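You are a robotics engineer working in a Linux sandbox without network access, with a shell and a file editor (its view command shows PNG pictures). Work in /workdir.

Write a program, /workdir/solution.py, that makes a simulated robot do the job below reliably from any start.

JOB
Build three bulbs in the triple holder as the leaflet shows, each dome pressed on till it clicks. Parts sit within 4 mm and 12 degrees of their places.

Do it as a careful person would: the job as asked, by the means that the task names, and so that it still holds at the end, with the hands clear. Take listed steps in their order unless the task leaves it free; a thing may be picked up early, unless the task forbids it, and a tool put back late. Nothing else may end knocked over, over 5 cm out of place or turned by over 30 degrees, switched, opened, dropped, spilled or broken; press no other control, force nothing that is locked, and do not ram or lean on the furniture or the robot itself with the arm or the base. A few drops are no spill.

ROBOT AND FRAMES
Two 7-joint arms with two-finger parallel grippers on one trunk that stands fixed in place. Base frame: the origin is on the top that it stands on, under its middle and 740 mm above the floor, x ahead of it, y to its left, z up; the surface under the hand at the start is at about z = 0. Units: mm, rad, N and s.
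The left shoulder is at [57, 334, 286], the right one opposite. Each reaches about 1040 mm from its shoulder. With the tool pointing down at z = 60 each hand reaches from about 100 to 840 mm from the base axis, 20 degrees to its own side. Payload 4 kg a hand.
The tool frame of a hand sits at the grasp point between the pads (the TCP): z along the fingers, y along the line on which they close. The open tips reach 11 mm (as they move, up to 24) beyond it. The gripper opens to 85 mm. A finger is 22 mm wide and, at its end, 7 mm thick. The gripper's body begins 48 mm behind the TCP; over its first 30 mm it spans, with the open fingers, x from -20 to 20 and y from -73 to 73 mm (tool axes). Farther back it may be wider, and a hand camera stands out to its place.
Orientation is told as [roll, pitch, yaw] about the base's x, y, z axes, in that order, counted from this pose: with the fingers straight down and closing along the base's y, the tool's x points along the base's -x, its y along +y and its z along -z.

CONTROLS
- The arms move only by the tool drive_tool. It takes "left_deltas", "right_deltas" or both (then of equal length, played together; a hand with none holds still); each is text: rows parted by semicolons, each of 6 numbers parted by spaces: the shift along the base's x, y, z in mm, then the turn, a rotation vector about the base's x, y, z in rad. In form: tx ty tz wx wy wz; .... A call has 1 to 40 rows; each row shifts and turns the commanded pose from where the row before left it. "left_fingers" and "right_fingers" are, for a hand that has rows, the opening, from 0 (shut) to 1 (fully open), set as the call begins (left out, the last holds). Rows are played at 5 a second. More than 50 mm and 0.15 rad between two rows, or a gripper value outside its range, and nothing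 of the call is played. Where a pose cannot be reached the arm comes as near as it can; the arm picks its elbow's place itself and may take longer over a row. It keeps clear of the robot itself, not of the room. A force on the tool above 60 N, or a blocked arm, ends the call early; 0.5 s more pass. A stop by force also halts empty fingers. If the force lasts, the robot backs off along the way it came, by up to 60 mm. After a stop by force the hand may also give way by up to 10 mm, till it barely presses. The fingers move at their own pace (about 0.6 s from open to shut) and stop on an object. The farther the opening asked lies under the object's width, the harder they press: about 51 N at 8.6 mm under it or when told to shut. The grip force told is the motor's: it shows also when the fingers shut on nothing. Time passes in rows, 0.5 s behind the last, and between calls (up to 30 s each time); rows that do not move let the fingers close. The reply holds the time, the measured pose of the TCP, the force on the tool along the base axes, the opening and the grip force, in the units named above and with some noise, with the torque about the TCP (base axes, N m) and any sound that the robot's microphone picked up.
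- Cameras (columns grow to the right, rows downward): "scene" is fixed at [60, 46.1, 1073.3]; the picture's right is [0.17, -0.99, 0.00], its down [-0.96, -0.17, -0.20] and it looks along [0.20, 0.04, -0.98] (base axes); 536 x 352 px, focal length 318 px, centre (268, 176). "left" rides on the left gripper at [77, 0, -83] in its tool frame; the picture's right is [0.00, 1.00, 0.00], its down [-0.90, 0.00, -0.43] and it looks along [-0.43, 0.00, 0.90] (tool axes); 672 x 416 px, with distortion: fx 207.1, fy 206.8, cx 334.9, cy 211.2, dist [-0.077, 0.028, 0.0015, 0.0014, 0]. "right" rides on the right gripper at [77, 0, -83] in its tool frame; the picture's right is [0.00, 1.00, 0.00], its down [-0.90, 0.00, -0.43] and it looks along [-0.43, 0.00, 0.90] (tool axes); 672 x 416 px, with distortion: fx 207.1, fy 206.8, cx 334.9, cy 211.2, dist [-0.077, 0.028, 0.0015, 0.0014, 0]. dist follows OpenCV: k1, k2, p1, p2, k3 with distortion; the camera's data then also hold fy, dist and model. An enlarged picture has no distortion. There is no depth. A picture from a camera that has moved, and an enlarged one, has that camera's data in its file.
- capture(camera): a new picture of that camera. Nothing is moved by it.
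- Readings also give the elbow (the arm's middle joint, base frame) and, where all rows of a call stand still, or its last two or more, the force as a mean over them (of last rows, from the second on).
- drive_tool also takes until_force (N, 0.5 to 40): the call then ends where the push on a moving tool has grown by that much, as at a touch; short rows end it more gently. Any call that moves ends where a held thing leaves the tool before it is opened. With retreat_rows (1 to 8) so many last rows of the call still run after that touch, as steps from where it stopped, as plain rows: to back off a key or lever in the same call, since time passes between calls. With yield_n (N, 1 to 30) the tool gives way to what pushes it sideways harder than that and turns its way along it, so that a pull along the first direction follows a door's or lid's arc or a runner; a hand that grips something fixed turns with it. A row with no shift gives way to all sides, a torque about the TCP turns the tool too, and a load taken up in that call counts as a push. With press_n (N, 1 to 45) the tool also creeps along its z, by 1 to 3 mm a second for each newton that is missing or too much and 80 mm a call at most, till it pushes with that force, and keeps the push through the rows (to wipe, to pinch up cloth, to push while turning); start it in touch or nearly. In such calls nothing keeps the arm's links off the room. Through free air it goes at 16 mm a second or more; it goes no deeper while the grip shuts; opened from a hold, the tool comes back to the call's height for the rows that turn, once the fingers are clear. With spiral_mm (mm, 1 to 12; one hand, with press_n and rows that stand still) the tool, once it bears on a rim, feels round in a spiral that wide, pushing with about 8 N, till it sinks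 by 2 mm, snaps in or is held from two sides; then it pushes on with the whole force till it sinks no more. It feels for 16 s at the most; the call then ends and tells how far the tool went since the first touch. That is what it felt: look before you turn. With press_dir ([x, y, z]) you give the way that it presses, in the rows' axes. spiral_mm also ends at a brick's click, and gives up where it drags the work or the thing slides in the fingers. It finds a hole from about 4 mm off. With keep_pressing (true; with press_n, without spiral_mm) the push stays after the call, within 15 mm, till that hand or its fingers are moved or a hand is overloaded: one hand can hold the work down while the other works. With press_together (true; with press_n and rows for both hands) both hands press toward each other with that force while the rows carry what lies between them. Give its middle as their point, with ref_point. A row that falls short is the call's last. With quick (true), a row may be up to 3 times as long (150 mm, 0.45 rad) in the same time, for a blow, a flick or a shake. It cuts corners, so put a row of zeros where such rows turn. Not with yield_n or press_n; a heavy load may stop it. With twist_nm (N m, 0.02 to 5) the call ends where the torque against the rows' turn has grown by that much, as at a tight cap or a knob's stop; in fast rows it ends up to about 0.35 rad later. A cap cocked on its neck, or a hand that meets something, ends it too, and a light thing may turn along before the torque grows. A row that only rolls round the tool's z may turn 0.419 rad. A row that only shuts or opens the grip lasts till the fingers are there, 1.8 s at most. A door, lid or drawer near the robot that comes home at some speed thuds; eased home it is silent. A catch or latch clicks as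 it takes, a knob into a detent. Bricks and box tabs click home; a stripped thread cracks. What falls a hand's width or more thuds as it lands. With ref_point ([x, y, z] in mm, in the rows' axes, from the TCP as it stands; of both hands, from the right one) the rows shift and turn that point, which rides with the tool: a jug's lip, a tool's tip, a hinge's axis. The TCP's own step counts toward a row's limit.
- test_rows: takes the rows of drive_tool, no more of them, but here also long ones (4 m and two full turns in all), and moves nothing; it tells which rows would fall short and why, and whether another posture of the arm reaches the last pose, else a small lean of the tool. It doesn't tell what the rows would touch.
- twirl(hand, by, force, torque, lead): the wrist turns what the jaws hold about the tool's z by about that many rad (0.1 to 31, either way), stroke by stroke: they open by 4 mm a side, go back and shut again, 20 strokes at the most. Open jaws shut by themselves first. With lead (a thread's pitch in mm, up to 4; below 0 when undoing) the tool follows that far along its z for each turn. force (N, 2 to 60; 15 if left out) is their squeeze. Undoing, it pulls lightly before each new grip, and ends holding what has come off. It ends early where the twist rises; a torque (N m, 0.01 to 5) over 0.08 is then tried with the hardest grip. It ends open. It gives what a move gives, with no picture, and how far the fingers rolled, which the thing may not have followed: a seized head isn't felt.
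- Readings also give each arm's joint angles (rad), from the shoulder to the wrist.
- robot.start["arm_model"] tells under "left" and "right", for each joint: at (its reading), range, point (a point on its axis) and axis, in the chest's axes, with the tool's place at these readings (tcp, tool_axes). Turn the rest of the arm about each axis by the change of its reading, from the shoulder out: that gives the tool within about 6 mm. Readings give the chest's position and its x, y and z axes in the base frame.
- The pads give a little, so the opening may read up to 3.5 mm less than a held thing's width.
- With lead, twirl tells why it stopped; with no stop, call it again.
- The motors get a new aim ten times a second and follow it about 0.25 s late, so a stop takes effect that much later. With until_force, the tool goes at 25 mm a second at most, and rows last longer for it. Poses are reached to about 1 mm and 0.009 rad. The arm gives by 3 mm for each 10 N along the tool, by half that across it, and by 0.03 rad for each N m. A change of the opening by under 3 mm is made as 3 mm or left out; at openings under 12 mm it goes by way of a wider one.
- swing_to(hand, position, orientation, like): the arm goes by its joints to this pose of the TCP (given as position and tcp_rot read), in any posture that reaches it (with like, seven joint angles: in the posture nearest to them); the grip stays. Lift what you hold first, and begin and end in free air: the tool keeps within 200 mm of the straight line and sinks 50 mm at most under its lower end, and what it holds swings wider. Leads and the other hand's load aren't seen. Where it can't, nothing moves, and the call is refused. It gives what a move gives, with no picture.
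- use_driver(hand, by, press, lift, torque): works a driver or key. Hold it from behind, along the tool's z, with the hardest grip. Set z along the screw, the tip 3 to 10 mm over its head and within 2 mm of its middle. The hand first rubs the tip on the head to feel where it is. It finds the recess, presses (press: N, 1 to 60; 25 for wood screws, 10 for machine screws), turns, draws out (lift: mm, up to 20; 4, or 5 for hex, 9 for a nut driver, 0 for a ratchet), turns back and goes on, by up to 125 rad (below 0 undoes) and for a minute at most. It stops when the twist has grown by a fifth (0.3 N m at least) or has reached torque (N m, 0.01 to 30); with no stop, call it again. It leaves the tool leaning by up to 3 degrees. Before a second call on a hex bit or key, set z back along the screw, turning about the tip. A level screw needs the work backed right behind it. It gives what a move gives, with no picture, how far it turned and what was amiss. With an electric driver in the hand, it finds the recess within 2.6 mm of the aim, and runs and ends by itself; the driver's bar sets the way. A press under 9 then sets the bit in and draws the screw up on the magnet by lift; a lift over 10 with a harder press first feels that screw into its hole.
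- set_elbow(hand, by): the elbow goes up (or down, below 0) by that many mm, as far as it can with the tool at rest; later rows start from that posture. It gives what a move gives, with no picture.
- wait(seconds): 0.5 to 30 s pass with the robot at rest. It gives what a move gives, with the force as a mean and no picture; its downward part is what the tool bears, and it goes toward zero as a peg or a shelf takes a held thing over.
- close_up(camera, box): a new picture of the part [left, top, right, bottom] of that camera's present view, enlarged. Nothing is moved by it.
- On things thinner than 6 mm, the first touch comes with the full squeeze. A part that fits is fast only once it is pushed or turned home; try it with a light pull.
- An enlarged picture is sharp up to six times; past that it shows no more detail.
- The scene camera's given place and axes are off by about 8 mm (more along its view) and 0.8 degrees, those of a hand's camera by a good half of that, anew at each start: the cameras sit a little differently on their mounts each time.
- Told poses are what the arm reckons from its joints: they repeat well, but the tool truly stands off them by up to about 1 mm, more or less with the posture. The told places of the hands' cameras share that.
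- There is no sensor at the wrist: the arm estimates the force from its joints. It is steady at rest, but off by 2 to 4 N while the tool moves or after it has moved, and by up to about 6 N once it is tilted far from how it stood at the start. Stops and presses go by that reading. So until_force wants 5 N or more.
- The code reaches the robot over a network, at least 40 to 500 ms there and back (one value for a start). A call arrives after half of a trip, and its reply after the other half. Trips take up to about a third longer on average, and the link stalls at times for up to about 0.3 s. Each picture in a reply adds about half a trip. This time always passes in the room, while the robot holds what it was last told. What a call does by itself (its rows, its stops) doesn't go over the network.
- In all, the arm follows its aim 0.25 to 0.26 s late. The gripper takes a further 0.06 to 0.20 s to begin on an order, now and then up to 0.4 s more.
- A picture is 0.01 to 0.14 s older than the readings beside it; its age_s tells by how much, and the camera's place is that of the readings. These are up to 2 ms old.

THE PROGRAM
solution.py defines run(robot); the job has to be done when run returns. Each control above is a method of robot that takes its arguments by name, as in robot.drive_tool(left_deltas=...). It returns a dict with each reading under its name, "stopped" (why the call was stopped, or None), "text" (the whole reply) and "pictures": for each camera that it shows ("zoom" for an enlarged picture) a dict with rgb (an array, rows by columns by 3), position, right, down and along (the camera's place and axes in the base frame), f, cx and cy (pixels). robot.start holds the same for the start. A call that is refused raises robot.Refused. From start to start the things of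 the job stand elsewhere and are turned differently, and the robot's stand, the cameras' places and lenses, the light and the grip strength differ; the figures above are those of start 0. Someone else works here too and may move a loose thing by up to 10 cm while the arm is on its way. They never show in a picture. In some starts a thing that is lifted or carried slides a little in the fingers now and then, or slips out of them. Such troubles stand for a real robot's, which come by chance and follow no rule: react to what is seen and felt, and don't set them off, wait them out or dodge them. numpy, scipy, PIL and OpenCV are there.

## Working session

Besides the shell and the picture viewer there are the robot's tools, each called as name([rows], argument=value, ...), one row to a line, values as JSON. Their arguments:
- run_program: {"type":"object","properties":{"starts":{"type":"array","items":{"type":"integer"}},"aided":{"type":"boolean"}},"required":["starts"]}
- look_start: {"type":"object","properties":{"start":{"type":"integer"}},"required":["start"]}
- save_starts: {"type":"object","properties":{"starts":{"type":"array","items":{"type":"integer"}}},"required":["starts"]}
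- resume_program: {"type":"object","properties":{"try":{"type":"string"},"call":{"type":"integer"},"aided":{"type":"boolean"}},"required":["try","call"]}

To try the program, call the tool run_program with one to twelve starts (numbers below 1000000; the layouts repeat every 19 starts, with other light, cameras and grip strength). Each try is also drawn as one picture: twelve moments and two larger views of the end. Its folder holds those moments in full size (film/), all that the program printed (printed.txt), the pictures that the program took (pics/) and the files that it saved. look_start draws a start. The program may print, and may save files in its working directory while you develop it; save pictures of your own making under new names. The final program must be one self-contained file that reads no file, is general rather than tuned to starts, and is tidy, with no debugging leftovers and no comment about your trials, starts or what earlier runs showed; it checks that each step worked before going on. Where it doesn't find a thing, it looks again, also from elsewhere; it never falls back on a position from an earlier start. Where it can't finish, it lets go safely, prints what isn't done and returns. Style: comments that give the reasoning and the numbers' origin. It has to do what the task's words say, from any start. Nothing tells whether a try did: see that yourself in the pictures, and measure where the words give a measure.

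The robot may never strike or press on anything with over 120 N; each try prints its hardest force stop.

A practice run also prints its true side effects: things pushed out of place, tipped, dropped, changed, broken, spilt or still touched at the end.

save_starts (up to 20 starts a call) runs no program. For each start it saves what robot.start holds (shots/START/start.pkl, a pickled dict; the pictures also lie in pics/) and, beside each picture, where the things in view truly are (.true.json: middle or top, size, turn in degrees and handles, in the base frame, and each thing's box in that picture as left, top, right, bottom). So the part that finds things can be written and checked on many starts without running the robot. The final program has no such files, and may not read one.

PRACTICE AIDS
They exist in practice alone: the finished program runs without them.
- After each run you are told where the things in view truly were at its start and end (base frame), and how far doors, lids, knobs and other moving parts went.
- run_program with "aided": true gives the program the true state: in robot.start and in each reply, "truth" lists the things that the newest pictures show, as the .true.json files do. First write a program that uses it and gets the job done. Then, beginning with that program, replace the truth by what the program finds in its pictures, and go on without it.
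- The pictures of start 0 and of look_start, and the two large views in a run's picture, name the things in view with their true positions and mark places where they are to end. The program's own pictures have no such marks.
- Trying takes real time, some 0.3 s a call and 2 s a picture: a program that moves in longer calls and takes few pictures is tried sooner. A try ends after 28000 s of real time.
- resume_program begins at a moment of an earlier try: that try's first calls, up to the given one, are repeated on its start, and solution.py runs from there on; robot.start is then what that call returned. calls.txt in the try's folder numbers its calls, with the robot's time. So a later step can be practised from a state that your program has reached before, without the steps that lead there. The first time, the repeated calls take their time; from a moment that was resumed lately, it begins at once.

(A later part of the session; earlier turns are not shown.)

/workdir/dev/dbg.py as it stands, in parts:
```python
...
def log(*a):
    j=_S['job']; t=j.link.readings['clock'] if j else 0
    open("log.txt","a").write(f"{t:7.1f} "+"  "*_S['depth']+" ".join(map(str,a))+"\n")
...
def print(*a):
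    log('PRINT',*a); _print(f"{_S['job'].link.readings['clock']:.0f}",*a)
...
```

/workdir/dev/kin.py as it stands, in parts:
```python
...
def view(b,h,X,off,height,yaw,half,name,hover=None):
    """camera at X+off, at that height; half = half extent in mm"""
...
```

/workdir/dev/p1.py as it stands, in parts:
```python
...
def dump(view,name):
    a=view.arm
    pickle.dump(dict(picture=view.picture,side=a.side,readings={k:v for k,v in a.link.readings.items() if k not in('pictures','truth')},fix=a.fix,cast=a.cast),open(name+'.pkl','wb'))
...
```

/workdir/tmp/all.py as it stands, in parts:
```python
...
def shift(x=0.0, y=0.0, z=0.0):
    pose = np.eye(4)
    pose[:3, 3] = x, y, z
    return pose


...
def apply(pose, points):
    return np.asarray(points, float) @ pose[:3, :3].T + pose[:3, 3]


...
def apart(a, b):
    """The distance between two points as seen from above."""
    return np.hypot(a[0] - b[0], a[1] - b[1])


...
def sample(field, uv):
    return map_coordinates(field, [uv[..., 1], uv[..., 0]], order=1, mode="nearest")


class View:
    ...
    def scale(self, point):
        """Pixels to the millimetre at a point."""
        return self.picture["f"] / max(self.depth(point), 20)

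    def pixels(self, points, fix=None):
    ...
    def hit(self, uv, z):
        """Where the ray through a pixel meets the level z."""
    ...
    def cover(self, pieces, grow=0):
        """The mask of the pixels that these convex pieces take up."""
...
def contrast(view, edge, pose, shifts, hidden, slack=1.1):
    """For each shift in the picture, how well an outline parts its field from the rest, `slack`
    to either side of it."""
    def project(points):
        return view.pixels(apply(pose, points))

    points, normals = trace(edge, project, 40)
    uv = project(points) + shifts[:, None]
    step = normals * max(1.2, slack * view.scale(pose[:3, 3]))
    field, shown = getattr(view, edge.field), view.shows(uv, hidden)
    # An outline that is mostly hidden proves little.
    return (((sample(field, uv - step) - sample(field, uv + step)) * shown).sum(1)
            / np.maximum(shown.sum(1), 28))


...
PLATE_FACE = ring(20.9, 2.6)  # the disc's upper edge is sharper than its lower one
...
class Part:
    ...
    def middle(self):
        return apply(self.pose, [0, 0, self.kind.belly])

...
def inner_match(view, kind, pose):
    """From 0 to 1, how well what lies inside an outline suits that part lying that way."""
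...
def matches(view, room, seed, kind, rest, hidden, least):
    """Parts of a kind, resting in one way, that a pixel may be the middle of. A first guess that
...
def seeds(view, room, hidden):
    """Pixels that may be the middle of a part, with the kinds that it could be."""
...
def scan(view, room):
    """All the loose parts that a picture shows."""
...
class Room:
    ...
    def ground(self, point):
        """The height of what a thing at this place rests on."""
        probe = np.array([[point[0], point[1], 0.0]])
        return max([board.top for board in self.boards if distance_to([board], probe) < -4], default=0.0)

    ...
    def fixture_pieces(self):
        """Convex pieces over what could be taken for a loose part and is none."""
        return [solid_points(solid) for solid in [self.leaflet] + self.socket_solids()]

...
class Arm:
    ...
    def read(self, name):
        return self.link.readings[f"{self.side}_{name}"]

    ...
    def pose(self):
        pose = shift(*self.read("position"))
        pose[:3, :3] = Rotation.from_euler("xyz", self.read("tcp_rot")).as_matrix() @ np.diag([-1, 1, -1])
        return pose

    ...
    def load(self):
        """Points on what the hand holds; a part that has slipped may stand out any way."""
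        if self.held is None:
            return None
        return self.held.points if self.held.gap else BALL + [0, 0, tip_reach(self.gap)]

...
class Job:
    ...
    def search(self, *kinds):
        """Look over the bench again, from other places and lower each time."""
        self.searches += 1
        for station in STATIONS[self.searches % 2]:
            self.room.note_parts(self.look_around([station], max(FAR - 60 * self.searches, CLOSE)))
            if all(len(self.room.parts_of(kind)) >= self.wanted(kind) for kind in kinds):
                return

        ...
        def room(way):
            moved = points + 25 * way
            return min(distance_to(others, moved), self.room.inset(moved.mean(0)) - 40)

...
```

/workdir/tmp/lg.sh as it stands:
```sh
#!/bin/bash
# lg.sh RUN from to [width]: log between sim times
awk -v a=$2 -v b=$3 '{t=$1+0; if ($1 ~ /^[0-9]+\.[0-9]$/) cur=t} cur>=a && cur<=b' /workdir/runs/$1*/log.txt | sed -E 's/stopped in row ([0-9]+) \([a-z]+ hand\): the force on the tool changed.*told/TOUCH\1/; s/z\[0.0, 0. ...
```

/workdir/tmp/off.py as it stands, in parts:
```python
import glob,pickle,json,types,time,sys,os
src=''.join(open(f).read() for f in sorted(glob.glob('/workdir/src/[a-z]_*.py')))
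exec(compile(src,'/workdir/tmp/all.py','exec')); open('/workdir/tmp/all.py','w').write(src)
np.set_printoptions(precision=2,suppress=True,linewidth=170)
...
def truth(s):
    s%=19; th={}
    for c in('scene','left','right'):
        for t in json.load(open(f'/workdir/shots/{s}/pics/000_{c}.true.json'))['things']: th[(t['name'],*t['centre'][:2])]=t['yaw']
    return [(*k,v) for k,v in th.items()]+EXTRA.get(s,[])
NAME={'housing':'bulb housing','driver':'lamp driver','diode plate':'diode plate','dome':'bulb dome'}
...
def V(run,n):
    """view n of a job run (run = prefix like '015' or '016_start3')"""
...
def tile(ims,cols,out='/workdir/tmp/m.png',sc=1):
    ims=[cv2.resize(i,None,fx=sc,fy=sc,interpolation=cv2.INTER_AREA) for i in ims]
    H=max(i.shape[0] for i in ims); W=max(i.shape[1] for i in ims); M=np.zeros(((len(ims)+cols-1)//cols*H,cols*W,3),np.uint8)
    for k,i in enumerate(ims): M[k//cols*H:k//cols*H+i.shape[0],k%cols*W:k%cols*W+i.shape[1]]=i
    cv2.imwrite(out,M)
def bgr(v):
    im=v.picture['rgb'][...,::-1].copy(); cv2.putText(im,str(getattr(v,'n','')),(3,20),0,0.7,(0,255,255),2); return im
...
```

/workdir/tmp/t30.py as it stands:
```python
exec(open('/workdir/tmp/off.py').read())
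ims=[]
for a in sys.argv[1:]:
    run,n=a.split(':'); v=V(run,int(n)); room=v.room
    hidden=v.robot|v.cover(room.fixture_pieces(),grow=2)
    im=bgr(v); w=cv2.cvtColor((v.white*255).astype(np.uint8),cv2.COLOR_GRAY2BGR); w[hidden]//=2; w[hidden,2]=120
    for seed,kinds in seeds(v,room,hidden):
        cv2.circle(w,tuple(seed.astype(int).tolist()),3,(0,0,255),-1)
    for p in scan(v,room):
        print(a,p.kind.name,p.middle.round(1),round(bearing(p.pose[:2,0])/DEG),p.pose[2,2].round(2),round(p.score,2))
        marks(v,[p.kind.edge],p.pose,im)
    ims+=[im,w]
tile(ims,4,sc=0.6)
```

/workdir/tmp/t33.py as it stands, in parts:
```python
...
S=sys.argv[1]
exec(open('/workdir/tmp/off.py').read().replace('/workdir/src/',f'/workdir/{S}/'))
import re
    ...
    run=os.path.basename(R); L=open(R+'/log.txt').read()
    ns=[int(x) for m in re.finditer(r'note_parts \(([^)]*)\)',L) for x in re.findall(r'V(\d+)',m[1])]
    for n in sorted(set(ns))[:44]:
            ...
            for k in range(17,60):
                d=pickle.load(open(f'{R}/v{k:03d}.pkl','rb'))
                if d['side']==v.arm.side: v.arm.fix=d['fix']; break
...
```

```bash
cd /workdir && cp -r src tmp/src_034; python tmp/sum.py 034 | cut -c1-420; tmp/lg.sh 034_start54 150 300 170 | grep -v "^  *<" | grep -v "\. drive.*\]  *$" | head -120
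```

```text
034_start51  234 ho r [a housing has moved.] RECOVER  | 264 ho LYING0.28 l l-30 SET_DOWN  | 534 di r l-22 SET_DOWN 
034_start52  393 dr r l-30 SET_DOWN 
034_start54  171 ho l held[-7.4, -1.0, 67.2] s0.52 dz+6.1 held[-8.2, -0.2, 67.2] s0.50 dz+5.8 held[-8.1, -0.8, 67.2] s0.60 dz+5.9 held[-8.0, -1.1, 67.2] s0.52 dz+6.2 [the housing does not go in.] RECOVER SET_DOWN NOTHOME(V30) [a housing is not in its place.] RECOVER  | 294 ho l [a housing has moved.] RECOVER  | 324 ho LYING0.28 l l-30 SET_DOWN  | 430 ho l l-22 SET_DOWN  | 559 dr r SET_DOWN  | 700 di r SET_DOWN 
034_start56  203 ho l [a housing has moved.] RECOVER  | 241 ho LYING0.28 r SET_DOWN  | 287 ho LYING0.28 l l-22 SET_DOWN  | 340 ho l l-22 SET_DOWN 
034_start57  215 ho l [a housing has moved.] RECOVER SEARCH  | 281 ho LYING0.28 l l-45 SET_DOWN  | 331 ho LYING0.28 r l30 SET_DOWN 
034_start58  273 ho r l-22 SET_DOWN  | 447 dr r SET_DOWN  | 610 di r [a diode plate has moved.] RECOVER 
034_start59  447 dr r l-30 SET_DOWN 
034_start60  476 di r SET_DOWN  | 701 do r SET_DOWN 
034_start62  328 dr r l-38 SET_DOWN  | 498 di r l-30 SET_DOWN 
034_start65  273 dr r l-7 SET_DOWN  | 388 dr r l-30 SET_DOWN  | 566 di r l-30 SET_DOWN 
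034_start72  300 dr r l-38 SET_DOWN  | 381 dr r l-38 SET_DOWN  | 452 dr r l-30 SET_DOWN  | 592 di r l-22 SET_DOWN 
034_start74  255 ho l l-22 SET_DOWN  | 325 dr r SET_DOWN  | 508 di r l-22 SET_DOWN  | 596 di r l-30 SET_DOWN 
  151.1   . drive l 11  [289.3, -184.7, 126.6] F [0.5, 1.9, 0.8] g 52.1 q3 0.084 ez 591   
  151.1   V20 left f 349
  151.1   measure_held V20 <housing [ 0.7  0.  10.6] yaw 135 zz -1.00 s1.00 t0.00 o0>
  151.1     -> (P[-0.04 -0.57 68.57]h134.9z[0.003, -0.002, -1.0], 0.94)
  151.1   find_seat V20 left 1 arr(416, 672)
  151.1     -> P[ 249.87 -225.21    0.  ]h89.9
  152.9   . drive l 2  [250.0, -224.3, 126.9] F [-0.8, 1.3, 0.1] g 52.1 q3 0.08 ez 576   
  152.9   lower left P[ 249.47 -224.61   92.57]h-135.2z[-0.0, -0.003, -1.0] 44.00
  153.7     . drive l 1  [248.7, -224.8, 120.4] F [-0.3, 1.4, 0.4] g 52.1 q3 0.077 ez 574   
  154.5     . drive l 1  [250.3, -224.2, 117.7] F [0.1, 1.1, -0.7] g 52.1 q3 0.075 ez 573   
  155.3     . drive l 1  [248.5, -225.0, 116.4] F [0.4, 1.3, 0.5] g 52.1 q3 0.075 ez 576   
  158.9     . drive l 15 {'until_force': 18} [250.4, -224.8, 92.6] F [-1.4, 6.6, 11.3] g 52.1 q3 0.068 ez 564   
  158.9     -> True
  160.9   . drive l 3 {'fingers': 0.79} [250.2, -224.6, 92.6] F [-0.5, 2.0, -0.4] g 66.7 q3 0.066 ez 564   
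  162.8   . drive l 6  [250.7, -224.7, 126.4] F [-0.5, 1.9, -1.2] g 66.7 q3 0.061 ez 576   
  163.6   . drive l 1  [249.9, -225.3, 132.3] F [0.0, 1.6, 0.3] g 66.7 q3 0.061 ez 578   
  163.6 finish 1
  163.6   face [249.54, -224.68, 94.5] 255 (left, right) 1
  165.8     . drive l 7  [249.2, -147.6, 172.1] F [-0.1, 1.9, 0.1] g 66.7 q3 0.276 ez 630   
  165.8     -> left
  165.8   V21 left f 602
  165.8   is_home V21 housing P[ 249.54 -224.68    0.  ]h89.9
  165.8     -> True
  165.8 next_pair housing
  165.8   -> (<housing [  20.9 -151.8   58. ] yaw -0 zz 1.00 s0.57 t0.36 o0>, 0)
  165.8 inspect <housing [  20.9 -151.8   58. ] yaw -0 zz 1.00 s0.57 t0.36 o0>
  165.8   face [20.92, -151.806, 58.0] 215.00
  168.7     . drive l 9  [87.4, -113.1, 131.7] F [0.2, 1.8, 1.3] g 66.7 q3 -0.023 ez 650   
  168.7     -> left
  168.7   V22 left f 432
  168.7   V23 left f 207
  168.7   note_parts (V22, V23)
  168.7     -> None 
  168.7   pocket V22 P[  21.42 -151.46    0.  ]h-0.0
  168.7     -> P[  21.42 -151.46    0.  ]h58.6
  168.7   -> <housing [  21.4 -151.5   58. ] yaw 59 zz 1.00 s0.82 t1.42 o1>
  168.7 fetch <housing [  21.4 -151.5   58. ] yaw 59 zz 1.00 s0.82 t1.42 o1> 0
  171.6   . drive l 7  [20.9, -151.3, 108.1] F [-0.6, 1.6, -0.5] g 66.7 q3 0.192 ez 625   
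  171.6   take <housing [  21.4 -151.5   58. ] yaw 59 zz 1.00 s0.82 t1.42 o1> Pick(left h254 l0 w54.1)
  171.6     V24 left f 845
  174.3     . drive l 9 {'until_force': 12} [22.5, -151.9, 67.2] F [0.1, 1.8, 0.3] g 66.7 q3 0.166 ez 607   
  175.9     . drive l 3 {'fingers': 0.0} [22.6, -151.4, 67.2] F [-1.2, 0.9, 0.4] g 52.1 q3 0.164 ez 608   
  177.1     . drive l 3  [22.8, -151.2, 92.3] F [-0.5, 0.7, -0.5] g 52.1 q3 0.168 ez 619   
  177.1   -> (left, 0)
  177.1 insert left 0
  179.4   . drive l 7  [22.8, -150.7, 320.1] F [-0.2, 0.2, 0.1] g 52.1 q3 0.225 ez 670   
  181.4   . drive l 7  [235.9, -260.7, 319.9] F [-2.0, 2.5, 1.2] g 51.6 q3 0.314 ez 575   
  182.8   . drive l 4  [235.1, -261.3, 181.4] F [-0.9, 1.4, 0.4] g 51.6 q3 0.326 ez 565   
  182.8   V25 left f 352
  182.8   measure_held V25 <housing [ 0.2 -0.   9.2] yaw -165 zz -1.00 s1.00 t0.00 o0>
  182.8     -> (P[-7.41 -0.97 67.21]h-165.3z[0.004, 0.002, -1.0], 0.52)
  182.8   find_seat V25 left 0 arr(416, 672)
  182.8     -> P[ 249.6 -314.2    0. ]h89.9
  184.4   . drive l 2  [250.5, -321.0, 180.4] F [0.2, 1.9, 0.9] g 51.6 q3 0.312 ez 494   
  184.4   lower left P[ 250.59 -321.29   91.24]h-75.4z[-0.001, -0.005, -1.0] 44.00
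  187.3     . drive l 8  [250.7, -321.8, 123.8] F [-0.3, 1.3, 1.4] g 51.6 q3 0.337 ez 487   
  188.1     . drive l 1  [250.6, -320.1, 116.8] F [-0.3, 1.6, 0.1] g 51.6 q3 0.339 ez 484   
  188.9     . drive l 1  [251.4, -322.1, 114.0] F [-1.2, 0.2, 0.2] g 51.6 q3 0.333 ez 484   
  192.6     . drive l 15 {'until_force': 18} [249.9, -321.7, 97.3] F [-0.6, 5.8, 15.3] g 51.6 q3 0.328 ez 480   
  192.6     -> False
  195.0   . drive l 9  [249.6, -320.1, 168.9] F [-0.2, 1.9, -1.2] g 51.6 q3 0.323 ez 496   
  196.0   . drive l 2  [249.9, -322.3, 181.5] F [-1.4, 1.8, 0.9] g 51.6 q3 0.323 ez 495   
  197.2   . drive l 2  [234.8, -260.1, 180.9] F [0.8, 2.3, 0.1] g 51.6 q3 0.347 ez 567   
  197.2   V26 left f 338
  197.2   measure_held V26 <housing [-7.2 -0.9  9.2] yaw -165 zz -1.00 s1.00 t0.00 o0>
  197.2     -> (P[-8.17 -0.2  67.23]h-165.3z[0.003, 0.002, -1.0], 0.50)
  197.2   find_seat V26 left 0 arr(416, 672)
  197.2     -> P[ 249.32 -314.7     0.  ]h89.9
  198.9   . drive l 2  [251.8, -322.6, 180.8] F [-0.4, 1.6, 0.7] g 51.6 q3 0.328 ez 495   
  198.9   lower left P[ 251.26 -322.4    91.25]h-75.4z[-0.001, -0.004, -1.0] 44.00
  201.1     . drive l 8  [250.5, -323.0, 121.6] F [-0.4, 1.1, 0.5] g 51.6 q3 0.312 ez 483   
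  201.9     . drive l 1  [252.2, -321.9, 117.8] F [0.4, 1.9, 0.9] g 51.6 q3 0.312 ez 483   
  202.7     . drive l 1  [250.8, -322.7, 113.5] F [2.2, 2.2, 0.6] g 51.6 q3 0.314 ez 484   
  206.3     . drive l 15 {'until_force': 18} [250.9, -324.3, 97.1] F [-0.5, 4.8, 15.5] g 51.6 q3 0.305 ez 478   
  206.3     -> False
  209.4   . drive l 9  [250.6, -323.2, 168.5] F [-0.3, 1.7, -0.4] g 51.6 q3 0.3 ez 493   
  210.4   . drive l 2  [250.9, -324.2, 181.2] F [-1.3, 0.4, -0.1] g 51.6 q3 0.298 ez 492   
  211.5   . drive l 2  [235.0, -261.1, 181.8] F [-0.1, 0.6, 0.0] g 51.6 q3 0.335 ez 568   
  211.5   V27 left f 340
  211.5   measure_held V27 <housing [-8.  -0.1  9.2] yaw -165 zz -1.00 s1.00 t0.00 o0>
  211.5     -> (P[-8.14 -0.76 67.23]h-165.3z[0.004, 0.002, -1.0], 0.60)
  211.5   find_seat V27 left 0 arr(416, 672)
  211.5     -> P[ 249.49 -314.19    0.  ]h89.9
  213.3   . drive l 2  [251.3, -323.7, 180.7] F [-2.0, 2.8, -0.4] g 51.6 q3 0.319 ez 491   
  213.3   lower left P[ 251.12 -322.96   91.26]h-75.4z[-0.001, -0.004, -1.0] 44.00
  216.3     . drive l 8  [251.9, -322.2, 122.4] F [-0.9, 2.4, -0.5] g 51.6 q3 0.305 ez 485   
  217.2     . drive l 1  [250.9, -323.2, 117.3] F [-0.5, 1.6, 0.4] g 51.6 q3 0.302 ez 482   
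  218.0     . drive l 1  [251.2, -323.0, 113.9] F [-0.1, 1.3, 0.3] g 51.6 q3 0.304 ez 481   
  221.6     . drive l 15 {'until_force': 18} [251.4, -324.5, 97.2] F [-0.8, 5.6, 15.9] g 51.6 q3 0.326 ez 477   
  221.6     -> False
  224.2   . drive l 9  [251.1, -323.2, 169.4] F [0.8, 1.5, -1.4] g 51.6 q3 0.319 ez 492   
  225.2   . drive l 2  [251.6, -324.2, 179.3] F [0.5, 0.8, -0.4] g 51.6 q3 0.318 ez 491   
  226.4   . drive l 2  [235.1, -260.9, 182.8] F [-0.2, 0.8, 0.3] g 51.6 q3 0.349 ez 568   
  226.4   V28 left f 341
  226.4   measure_held V28 <housing [-7.9 -0.6  9.2] yaw -165 zz -1.00 s1.00 t0.00 o0>
  226.4     -> (P[-7.96 -1.11 67.24]h-165.3z[0.004, 0.002, -1.0], 0.52)
  226.4   find_seat V28 left 0 arr(416, 672)
  226.4     -> P[ 249.73 -314.6     0.  ]h89.9
  228.2   . drive l 2  [250.3, -321.6, 180.7] F [0.8, 1.1, 0.5] g 51.6 q3 0.328 ez 493   
  228.2   lower left P[ 250.47 -321.32   91.27]h-75.4z[-0.001, -0.004, -1.0] 44.00
  230.6     . drive l 8  [250.5, -322.0, 122.5] F [-0.3, 2.1, -1.0] g 51.6 q3 0.318 ez 486   
  231.4     . drive l 1  [250.9, -320.7, 117.2] F [-0.5, 2.7, -0.9] g 51.6 q3 0.311 ez 486   
  232.2     . drive l 1  [250.0, -321.7, 114.1] F [-0.7, 0.7, 0.7] g 51.6 q3 0.312 ez 481   
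  235.8     . drive l 15 {'until_force': 18} [250.4, -322.7, 97.5] F [-0.1, 5.8, 16.2] g 51.6 q3 0.307 ez 480   
  235.8     -> False
  238.2   . drive l 9  [250.1, -321.9, 169.1] F [-0.3, 1.9, -1.8] g 51.6 q3 0.34 ez 496   
  239.2   . drive l 2  [250.5, -322.8, 180.7] F [-1.2, 1.8, -0.8] g 51.6 q3 0.339 ez 495   
  240.5   . drive l 2  [235.4, -260.4, 181.7] F [0.0, 2.6, -0.9] g 51.6 q3 0.332 ez 567   
  240.5   !! the housing does not go in
  240.5 PRINT Trying again: the housing does not go in.
  240.5 recover
  240.5   set_down left
  243.9     . drive l 8  [393.0, -66.6, 169.6] F [-0.1, 1.5, -0.1] g 51.6 q3 0.405 ez 625   
  245.1     . drive l 3  [393.5, -67.8, 78.9] F [-0.6, 2.1, -1.7] g 51.6 q3 0.375 ez 591   
  247.9     . drive l 11 {'until_force': 6} [392.7, -67.0, 63.4] F [0.5, 0.7, 0.8] g 51.6 q3 0.363 ez 584   
  249.3     . drive l 3 {'fingers': 0.76} [392.8, -67.0, 63.4] F [0.6, 0.7, 1.1] g 64.5 q3 0.363 ez 584   
  251.0     . drive l 5  [392.7, -66.5, 104.0] F [0.1, 2.0, 0.9] g 64.5 q3 0.379 ez 603   
  251.0   face [235.4, -260.4, 0.0] 300 (left, right)
  253.4     . drive l 8  [234.9, -243.4, 216.4] F [-0.7, 1.2, -0.2] g 64.5 q3 0.295 ez 585   
  253.4     -> left
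```

View /workdir/tmp/m.png

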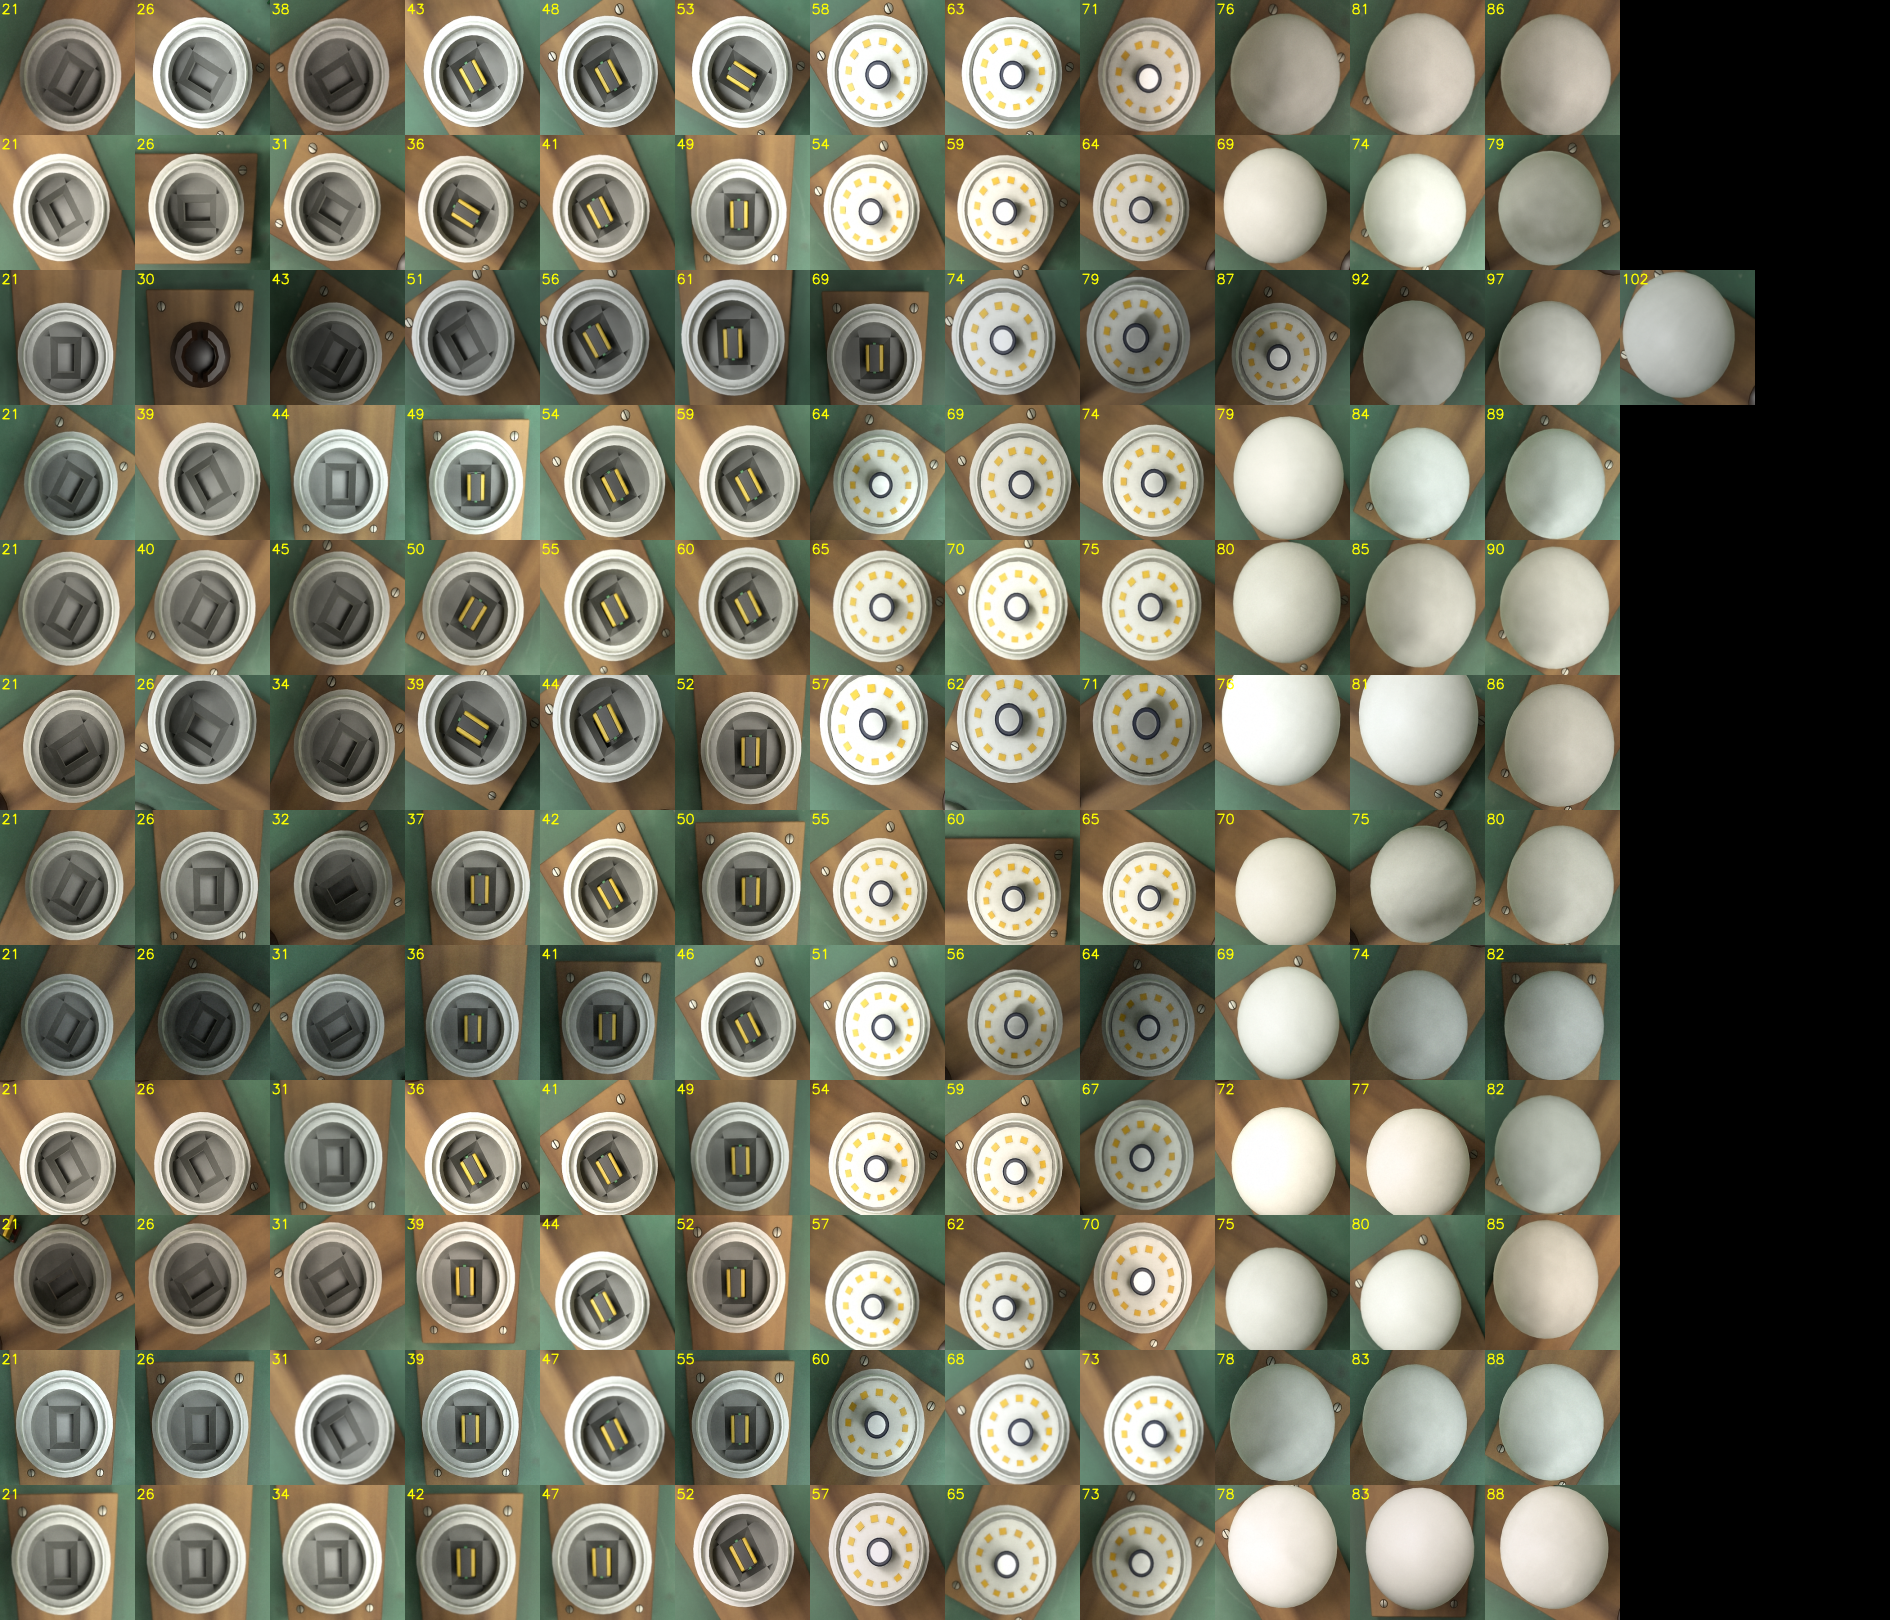

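```bash
cd /workdir && grep -l "slipped\|left the tool" runs/*/log.txt; for r in 033_start47 023_start37 023_start29; do echo == $r; grep -n -B4 -A3 -m1 "left the tool\|slipped" runs/$r/log.txt | cut -c1-230; done; tmp/lg.sh 033_start47 320 400 170 | grep -v "\. drive" | grep -v "^  *<\(dome\|housing\|driver\)" | head -70
```

```text
runs/023_start29/log.txt
runs/023_start37/log.txt
runs/033_start47/log.txt
== 033_start47
463-  319.5     . drive r 3 {'fingers': 0.0} [408.4, -459.9, 29.3] F [1.5, -0.3, 0.7] g 12.4 q3 0.435 ez 618   
464-  320.7     . drive r 3  [409.0, -460.1, 54.5] F [1.0, -1.3, 0.2] g 12.4 q3 0.492 ez 632   
465-  320.7   -> (right, 1)  cpu0.2
466-  320.7 insert right 1
467:  322.3   . drive r 10  [350.9, -313.7, 94.1] F [0.4, -0.5, 0.5] g 0.0 q3 0.506 ez 677 stopped in row 5 (right hand): the held thing left the tool; the commanded pose is now the measured one  
468-  322.3   !! a diode plate slipped
469-  322.3 PRINT Trying again: a diode plate slipped.
470-  322.3 recover
== 023_start37
624-  468.3   -> (right, 1)  cpu0.2
625-  468.3 insert right 1
626-  469.9   . drive r 4  [169.9, -583.3, 170.2] F [0.0, -0.7, -1.1] g 12.4 q3 0.326 ez 703   
627-  472.4   . drive r 9  [310.4, -363.9, 170.2] F [1.0, -0.9, -1.4] g 12.4 q3 -0.131 ez 705   
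628:  473.7   . drive r 8  [292.4, -262.0, 169.9] F [0.1, -1.7, -1.2] g 0.0 q3 -0.325 ez 706 stopped in row 4 (right hand): the held thing left the tool; the commanded pose is now the measured one thud 
629-  473.7   !! the part slipped from the fingers
630-  473.7 PRINT Trying again: the part slipped from the fingers.
631-  473.7 recover
== 023_start29
300-  295.9     V32 left f 854
301-  299.1     . drive l 8 {'until_force': 12} [29.5, 216.7, 36.5] F [3.6, 0.1, -0.2] g 66.8 q3 -0.454 ez 542   
302-  301.1     . drive l 3 {'fingers': 0.0} [29.3, 216.9, 36.4] F [3.5, 0.1, -0.3] g 52.8 q3 -0.454 ez 542   
303-  303.2     . drive l 3  [27.6, 218.6, 65.8] F [-1.1, -0.4, 12.4] g 38.7 q3 -0.501 ez 573   
304:  303.2     !! the part slipped from the fingers
305-  303.2   !! the part slipped from the fingers
306-  303.2 PRINT Trying again: the part slipped from the fingers.
307-  303.2 recover
  320.7   -> (right, 1)
  320.7 insert right 1
  322.3   !! a diode plate slipped
  322.3 PRINT Trying again: a diode plate slipped.
  322.3 recover
  322.3   shed right
  325.0   face [350.9, -313.7, 0.0] 300 (right, left)
  326.5     -> right
  326.5   V50 right f 207
  326.5   note_parts (V50)
  326.5     -> None 
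                    <diode plate [ 534.3 -522.2    2. ] yaw 0 zz 1.00 s0.45 t0.34 o1>
                    <diode plate [ 663.5 -100.2    2. ] yaw -0 zz 1.00 s0.36 t0.23 o1>
  326.5 finish 1
  326.5   face [336.319, -124.561, 94.5] 255 (right, left) 1
  328.7     -> right
  328.7   V51 right f 598
  328.7   is_home V51 diode plate P[ 336.97 -124.36    0.  ]h134.8
  328.7     -> False
  328.7   is_home V51 driver P[ 336.97 -124.36    0.  ]h134.8
  328.7     -> True
  328.7   !! a diode plate is not in its place
  328.7 PRINT Trying again: a diode plate is not in its place.
  328.7 recover
  328.7   face [269.8, -161.8, 0.0] 300 (right, left)
  330.1     -> right
  330.1   V52 right f 207
  330.1   note_parts (V52)
  330.1     -> None 
  330.1 next_pair diode plate
  330.1   search diode plate
  330.1     face [560.0, -350.0, 0.0] 360.00 (right)
  333.9       -> right
  333.9     V53 right f 207
  333.9     note_parts (V53)
  333.9       -> None 
                    <diode plate [ 533.8 -521.8    2. ] yaw -0 zz 1.00 s0.47 t0.30 o1>
                    <diode plate [664.3 -99.1   2. ] yaw 0 zz 1.00 s0.41 t0.23 o1> cpu0.7
  333.9     face [320.0, -600.0, 0.0] 360.00 (right)
  341.0       . swing r 1  [252.8, -561.6, 276.9] F [-0.2, 0.4, 0.6] g 0.0 q3 1.405 ez 707   
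  341.0       -> right
  341.0     V54 right f 207
  341.0     note_parts (V54)
  341.0       -> None 
 cpu0.3
  341.0     face [320.0, -330.0, 0.0] 360.00 (right)
  343.6       -> right
  343.6     V55 right f 207
  343.6     note_parts (V55)
  343.6       -> None 
 cpu0.5
  343.6     face [100.0, -200.0, 0.0] 360.00 (right)
  348.6       . set_e r 1 {'by': 18.73} [34.0, -162.6, 277.0] F [1.9, -0.5, -0.1] g 0.0 q3 -0.361 ez 682   
  348.6       -> right
  348.6     V56 right f 207
  348.6     note_parts (V56)
  348.6       -> None 
  348.6     face [320.0, -20.0, 0.0] 360.00 (right)
  352.3       -> right
  352.3     V57 right f 207
  352.3     note_parts (V57)
  352.3       -> None 
                    <diode plate [ 376.1 -376.     2. ] yaw 0 zz 1.00 s0.32 t0.12 o1> cpu0.6
  352.3   -> (<diode plate [664.3 -99.1   2. ] yaw 0 zz 1.00 s0.41 t0.23 o1>, 1)  cpu3.0
  352.3 inspect <diode plate [664.3 -99.1   2. ] yaw 0 zz 1.00 s0.41 t0.23 o1>
  352.3   face [664.32, -99.11, 2.0] 215.00
  355.9     -> right
  355.9   V58 right f 556
  355.9   V59 right f 207
  355.9   note_parts (V58, V59)
```

```bash
cd /workdir && grep -n "inspect <diode\|-> <diode\|take <diode" runs/033_start47/log.txt | cut -c1-170; python tmp/t30.py 033_start47:50 033_start47:53 033_start47:55 033_start47:57 | grep -v "dome"
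```

```text
441:  308.1 inspect <diode plate [ 408.6 -461.2    2. ] yaw 0 zz 1.00 s0.50 t0.37 o1>
456:  312.2   -> <diode plate [ 409.  -460.7    2. ] yaw -0 zz 1.00 s0.98 t1.66 o1>  cpu0.6
460:  315.7   take <diode plate [ 409.  -460.7    2. ] yaw -0 zz 1.00 s0.98 t1.66 o1> Pick(right h345 l0 w12.2)
549:  352.3 inspect <diode plate [664.3 -99.1   2. ] yaw 0 zz 1.00 s0.41 t0.23 o1>
563:  355.9   -> <diode plate [ 663.  -100.9    2. ] yaw 0 zz 1.00 s0.89 t1.50 o1>  cpu0.4
567:  360.1   take <diode plate [ 663.  -100.9    2. ] yaw 0 zz 1.00 s0.89 t1.50 o1> Pick(right h345 l0 w12.2)
599:  379.7 inspect <diode plate [ 376.1 -376.     2. ] yaw 0 zz 1.00 s0.32 t0.12 o1>
612:  382.1   -> <diode plate [ 377.6 -377.7    2. ] yaw -0 zz 1.00 s0.59 t0.99 o1>  cpu0.7
616:  385.6   take <diode plate [ 377.6 -377.7    2. ] yaw -0 zz 1.00 s0.59 t0.99 o1> Pick(right h345 l0 w12.2)
647:  403.7 inspect <diode plate [ 533.8 -521.8    2. ] yaw -0 zz 1.00 s0.47 t0.30 o1>
660:  408.2   -> <diode plate [ 534.3 -522.4    2. ] yaw 0 zz 1.00 s0.99 t1.68 o1>  cpu0.6
664:  411.6   take <diode plate [ 534.3 -522.4    2. ] yaw 0 zz 1.00 s0.99 t1.68 o1> Pick(right h345 l0 w12.2)
033_start47:53 diode plate [664.3 -99.1   2. ] 0 1.0 0.41
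033_start47:53 diode plate [ 533.8 -521.8    2. ] 0 1.0 0.47
033_start47:57 diode plate [ 531.1 -520.1    2. ] 0 1.0 0.55
033_start47:57 diode plate [ 376.1 -376.     2. ] 0 1.0 0.32
033_start47:57 diode plate [ 531.1 -520.2    2. ] 0 1.0 0.54
```

View /workdir/tmp/m.png

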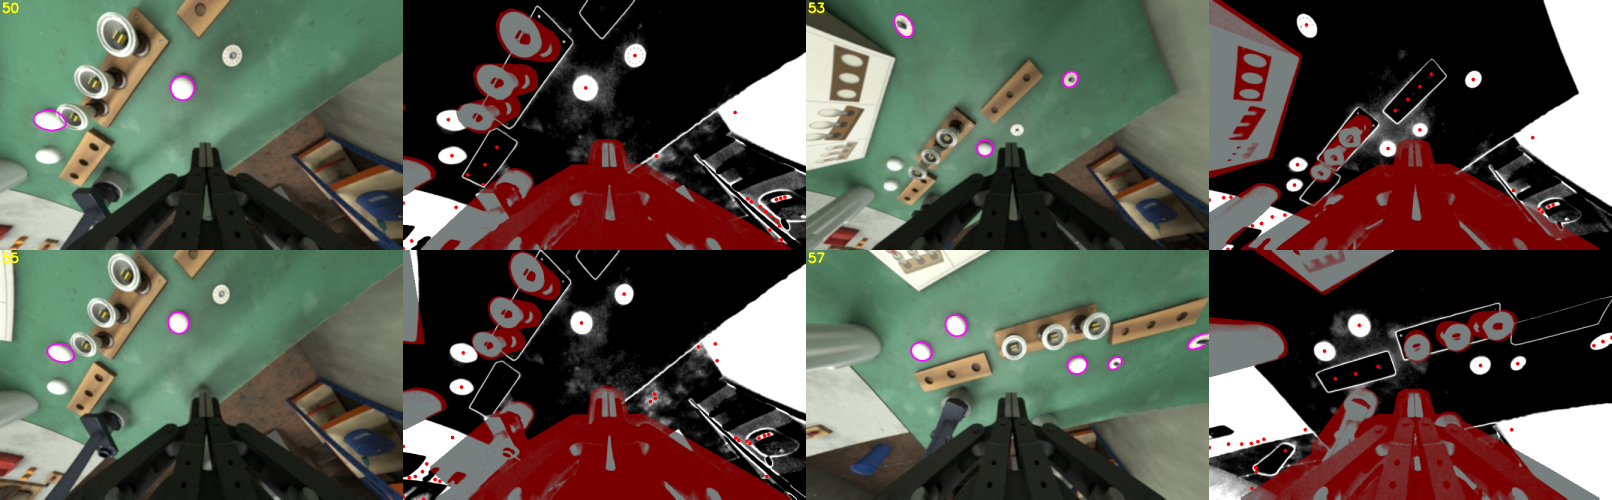

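```bash
cd /workdir && cat > tmp/t36.py <<'EOF'
exec(open('/workdir/tmp/off.py').read())
ims=[]; P=np.array([377.6,-377.7,2]); run='033_start47'
for n in (50,53,55,57,63):
    v=V(run,n); room=v.room
    hidden=v.robot|v.cover(room.fixture_pieces(),grow=2); im=bgr(v)
    for s,k in seeds(v,room,hidden):
        if apart(v.hit(s,P[2]),P)<30:
            for kind in k:
                for rest in kind.rests[:1]:
                    for p in matches(v,room,s,kind,rest,hidden,0.05):
                        print(n,'sc%.2f'%v.scale(P),kind.name,p.middle.round(1),round(p.score,2),'inner',round(float(inner_match(v,kind,p.pose)),2),[contrast(v,kind.edge,p.pose,np.zeros((1,2)),hidden,sl)[0].round(2) for sl in (1.1,2,3,4)])
    u,w=v.pixels(P).astype(int); r=int(36*v.scale(P))
    for im in (im,cv2.cvtColor((v.white*255).astype(np.uint8),cv2.COLOR_GRAY2BGR)):
        k=260/(2*r); im=cv2.resize(im[w-r:w+r,u-r:u+r],(260,260),interpolation=cv2.INTER_NEAREST)
        for q in v.pixels(apply(shift(*P[:2]),PLATE_FACE)): cv2.circle(im,tuple(((q+.5-[u-r,w-r])*k).astype(int).tolist()),1,(255,0,255),-1)
        ims.append(im)
tile(ims[::2]+ims[1::2],5)
EOF
python tmp/t36.py | sed 's/np.float[36][24]//g'
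```

```text
50 sc0.80 housing [ 380.  -357.5   58. ] 0.14 inner 1.0 [(0.14), (0.18), (0.24), (0.28)]
50 sc0.80 diode plate [ 377.4 -378.5    2. ] 0.23 inner 1.0 [(0.23), (0.37), (0.62), (0.75)]
50 sc0.80 dome [ 378.2 -369.6   11. ] 0.09 inner 0.45 [(0.2), (0.26), (0.36), (0.43)]
53 sc0.51 housing [ 401.3 -365.8   58. ] 0.18 inner 1.0 [(0.18), (0.18), (0.22), (0.27)]
53 sc0.51 diode plate [ 375.7 -377.9    2. ] 0.19 inner 0.99 [(0.2), (0.2), (0.26), (0.37)]
53 sc0.51 dome [ 389.3 -374.7   11. ] 0.1 inner 0.45 [(0.23), (0.23), (0.28), (0.34)]
55 sc0.69 housing [ 373.8 -360.4   58. ] 0.16 inner 1.0 [(0.16), (0.18), (0.25), (0.3)]
55 sc0.69 diode plate [ 377.8 -377.9    2. ] 0.23 inner 1.0 [(0.23), (0.29), (0.54), (0.73)]
55 sc0.69 dome [ 377.6 -369.8   11. ] 0.19 inner 0.83 [(0.22), (0.25), (0.36), (0.43)]
57 sc0.55 housing [ 358.2 -322.9   58. ] 0.1 inner 1.0 [(0.1), (0.1), (0.14), (0.17)]
57 sc0.55 diode plate [ 376.1 -376.     2. ] 0.32 inner 1.0 [(0.32), (0.32), (0.53), (0.76)]
57 sc0.55 dome [ 372.7 -354.9   11. ] 0.27 inner 1.0 [(0.27), (0.27), (0.34), (0.39)]
63 sc2.87 diode plate [ 377.6 -377.7    2. ] 0.59 inner 1.0 [(0.59), (0.69), (0.73), (0.5)]
63 sc2.87 dome [ 373.4 -372.2   11. ] 0.09 inner 0.45 [(0.19), (0.25), (0.32), (0.33)]
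```

View /workdir/tmp/m.png

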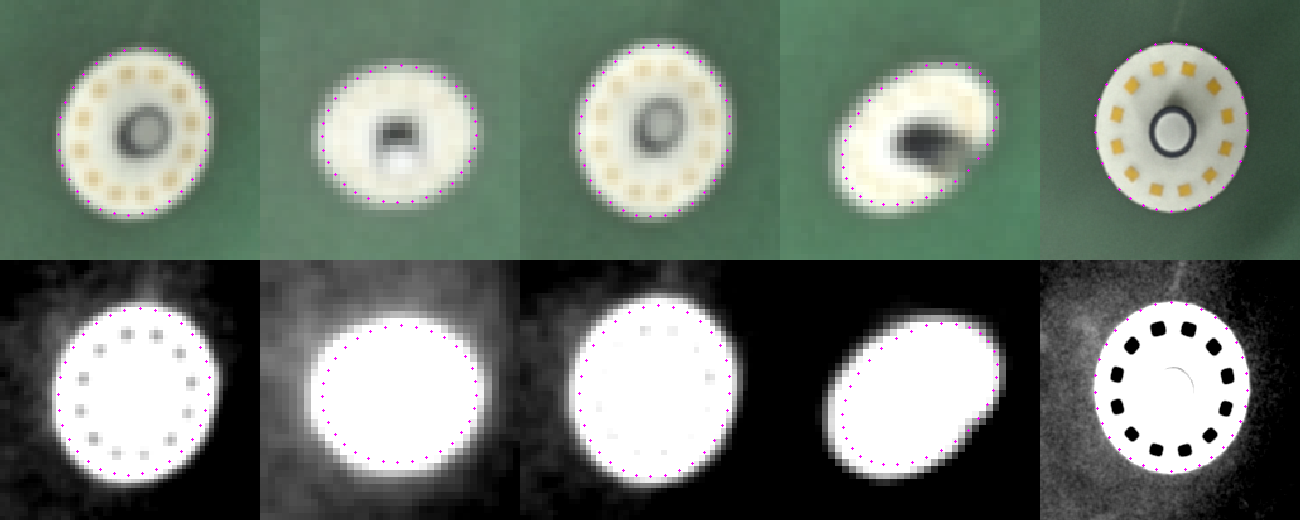

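```bash
cd /workdir && cat > tmp/t37.py <<'EOF'
# survey detection vs truth: t37.py srcdir out.pkl  (threshold lowered so that it can be swept)
import sys
S=sys.argv[1]
exec(open('/workdir/tmp/off.py').read().replace('/workdir/src/',f'/workdir/{S}/').replace("exec(compile(src,","src=src.replace('part.score <= 0.3','part.score <= 0.2')\nexec(compile(src,").replace("open('/workdir/tmp/all.py','w').write(src)",""))
import re
out=[]; t=time.process_time()
for R in sorted(glob.glob('/workdir/runs/03[34]_start*')+glob.glob('/workdir/runs/026_start[34]*')):
    run=os.path.basename(R); L=open(R+'/log.txt').read(); s=int(run[9:])
    m=re.search(r'note_parts \(([^)]*)\)',L)
    if not m: continue
    T=[x for x in truth(s) if x[0] in NAME.values()]
    room=V(run,20).room; room.built=[0,0,0]; fix={}
    for k in range(17,9,-1):
        d=pickle.load(open(f'{R}/v{k+3:03d}.pkl','rb')); fix.setdefault(d['side'],d['fix'])
    for k in range(17,70):
        d=pickle.load(open(f'{R}/v{k:03d}.pkl','rb')); fix[d['side']]=d['fix']
    for n in range(9):
        v=V(run,n); v.arm.fix=fix[v.arm.side]
        for p in scan(v,room):
            near=min(T,key=lambda x:apart(x[1:3],p.middle)); d=apart(near[1:3],p.middle)
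            st='ok' if d<12 and near[0]==NAME[p.kind.name] and p.upright else 'wrong' if d<36 else 'ghost'
            out.append((run,n,p.kind.name,st,near[:3],p.score,p.trust,p.middle,p.pose[2,2]))
pickle.dump(out,open(sys.argv[2],'wb')); print(len(out),time.process_time()-t)
EOF
cat > tmp/t38.py <<'EOF'
import pickle,sys,numpy as np
from collections import Counter
for f in sys.argv[1:]:
    o=pickle.load(open(f,'rb'))
    for th in (0.3,0.35,0.4,0.45):
        q=[x for x in o if x[5]>th and x[2]!='driver']
        best={}
        for x in q:
            if x[3]!='ghost' and ((x[0],x[4]) not in best or x[6]>best[x[0],x[4]][6]): best[x[0],x[4]]=x
        print(f,th,dict(Counter(x[3] for x in q)),'final',dict(Counter(x[3] for x in best.values())),'median',[round(float(np.median([x[5] for x in q if x[3]=='ok' and x[2]==k])),2) for k in('housing','diode plate','dome')])
EOF
rm -rf tmp/src_b; cp -r src tmp/src_b; python - <<'EOF'
p='/workdir/tmp/src_b/c_fit.py'; s=open(p).read()
s=s.replace('''    step = normals * max(1.2, slack * view.scale(pose[:3, 3]))
''','''    inner = max(1.2, slack * view.scale(pose[:3, 3]))
    # Blur carries the white more than a pixel out over a darker ground.
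    outer = max(inner, 2.5) if edge.field == "white" else inner
''').replace("sample(field, uv - step) - sample(field, uv + step)","sample(field, uv - inner * normals) - sample(field, uv + outer * normals)")
open(p,'w').write(s)
EOF
(python tmp/t37.py src tmp/old.pkl & python tmp/t37.py tmp/src_b tmp/new.pkl; wait); python tmp/t38.py tmp/old.pkl tmp/new.pkl
```

```text
1575 200.885830123
1623 203.376179473
tmp/old.pkl 0.3 {'ok': 1157, 'wrong': 14, 'ghost': 3} final {'ok': 225} median [0.66, 0.62, 0.65]
tmp/old.pkl 0.35 {'ok': 1127, 'wrong': 8, 'ghost': 1} final {'ok': 225} median [0.66, 0.63, 0.66]
tmp/old.pkl 0.4 {'ok': 1095, 'wrong': 7} final {'ok': 225} median [0.66, 0.65, 0.66]
tmp/old.pkl 0.45 {'ok': 1030, 'wrong': 6} final {'ok': 225} median [0.67, 0.66, 0.67]
tmp/new.pkl 0.3 {'ok': 1180, 'wrong': 27, 'ghost': 15} final {'ok': 225} median [0.84, 0.99, 0.9]
tmp/new.pkl 0.35 {'ok': 1179, 'ghost': 13, 'wrong': 15} final {'ok': 225} median [0.84, 0.99, 0.9]
tmp/new.pkl 0.4 {'ok': 1177, 'ghost': 9, 'wrong': 7} final {'ok': 225} median [0.84, 0.99, 0.9]
tmp/new.pkl 0.45 {'ok': 1167, 'wrong': 5, 'ghost': 6} final {'ok': 225} median [0.84, 0.99, 0.9]
```

```bash
cd /workdir && cat > tmp/t39.py <<'EOF'
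exec(open('/workdir/tmp/off.py').read().replace('/workdir/src/','/workdir/tmp/src_b/'))
o=pickle.load(open('/workdir/tmp/new.pkl','rb')); ims=[]
for run,n,kind,st,near,score,trust,P,zz in o:
    if st!='ok' and score>0.35 and kind!='driver':
        v=V(run,n); im=bgr(v)
        u,w=v.pixels(P).astype(int); r=int(70*v.scale(P)); im=cv2.copyMakeBorder(im,600,600,600,600,0)[w+600-r:w+600+r,u+600-r:u+600+r]
        im=cv2.resize(im,(170,170),interpolation=cv2.INTER_CUBIC); cv2.putText(im,f'{run[9:]}:{n} {st[0]} {kind[:3]} {zz:.1f} {score:.2f}',(3,15),0,0.42,(0,255,255),1); cv2.circle(im,(85,85),3,(255,0,255),-1); ims.append(im)
tile(ims,10)
EOF
python tmp/t39.py
```

```text
(no output)
```

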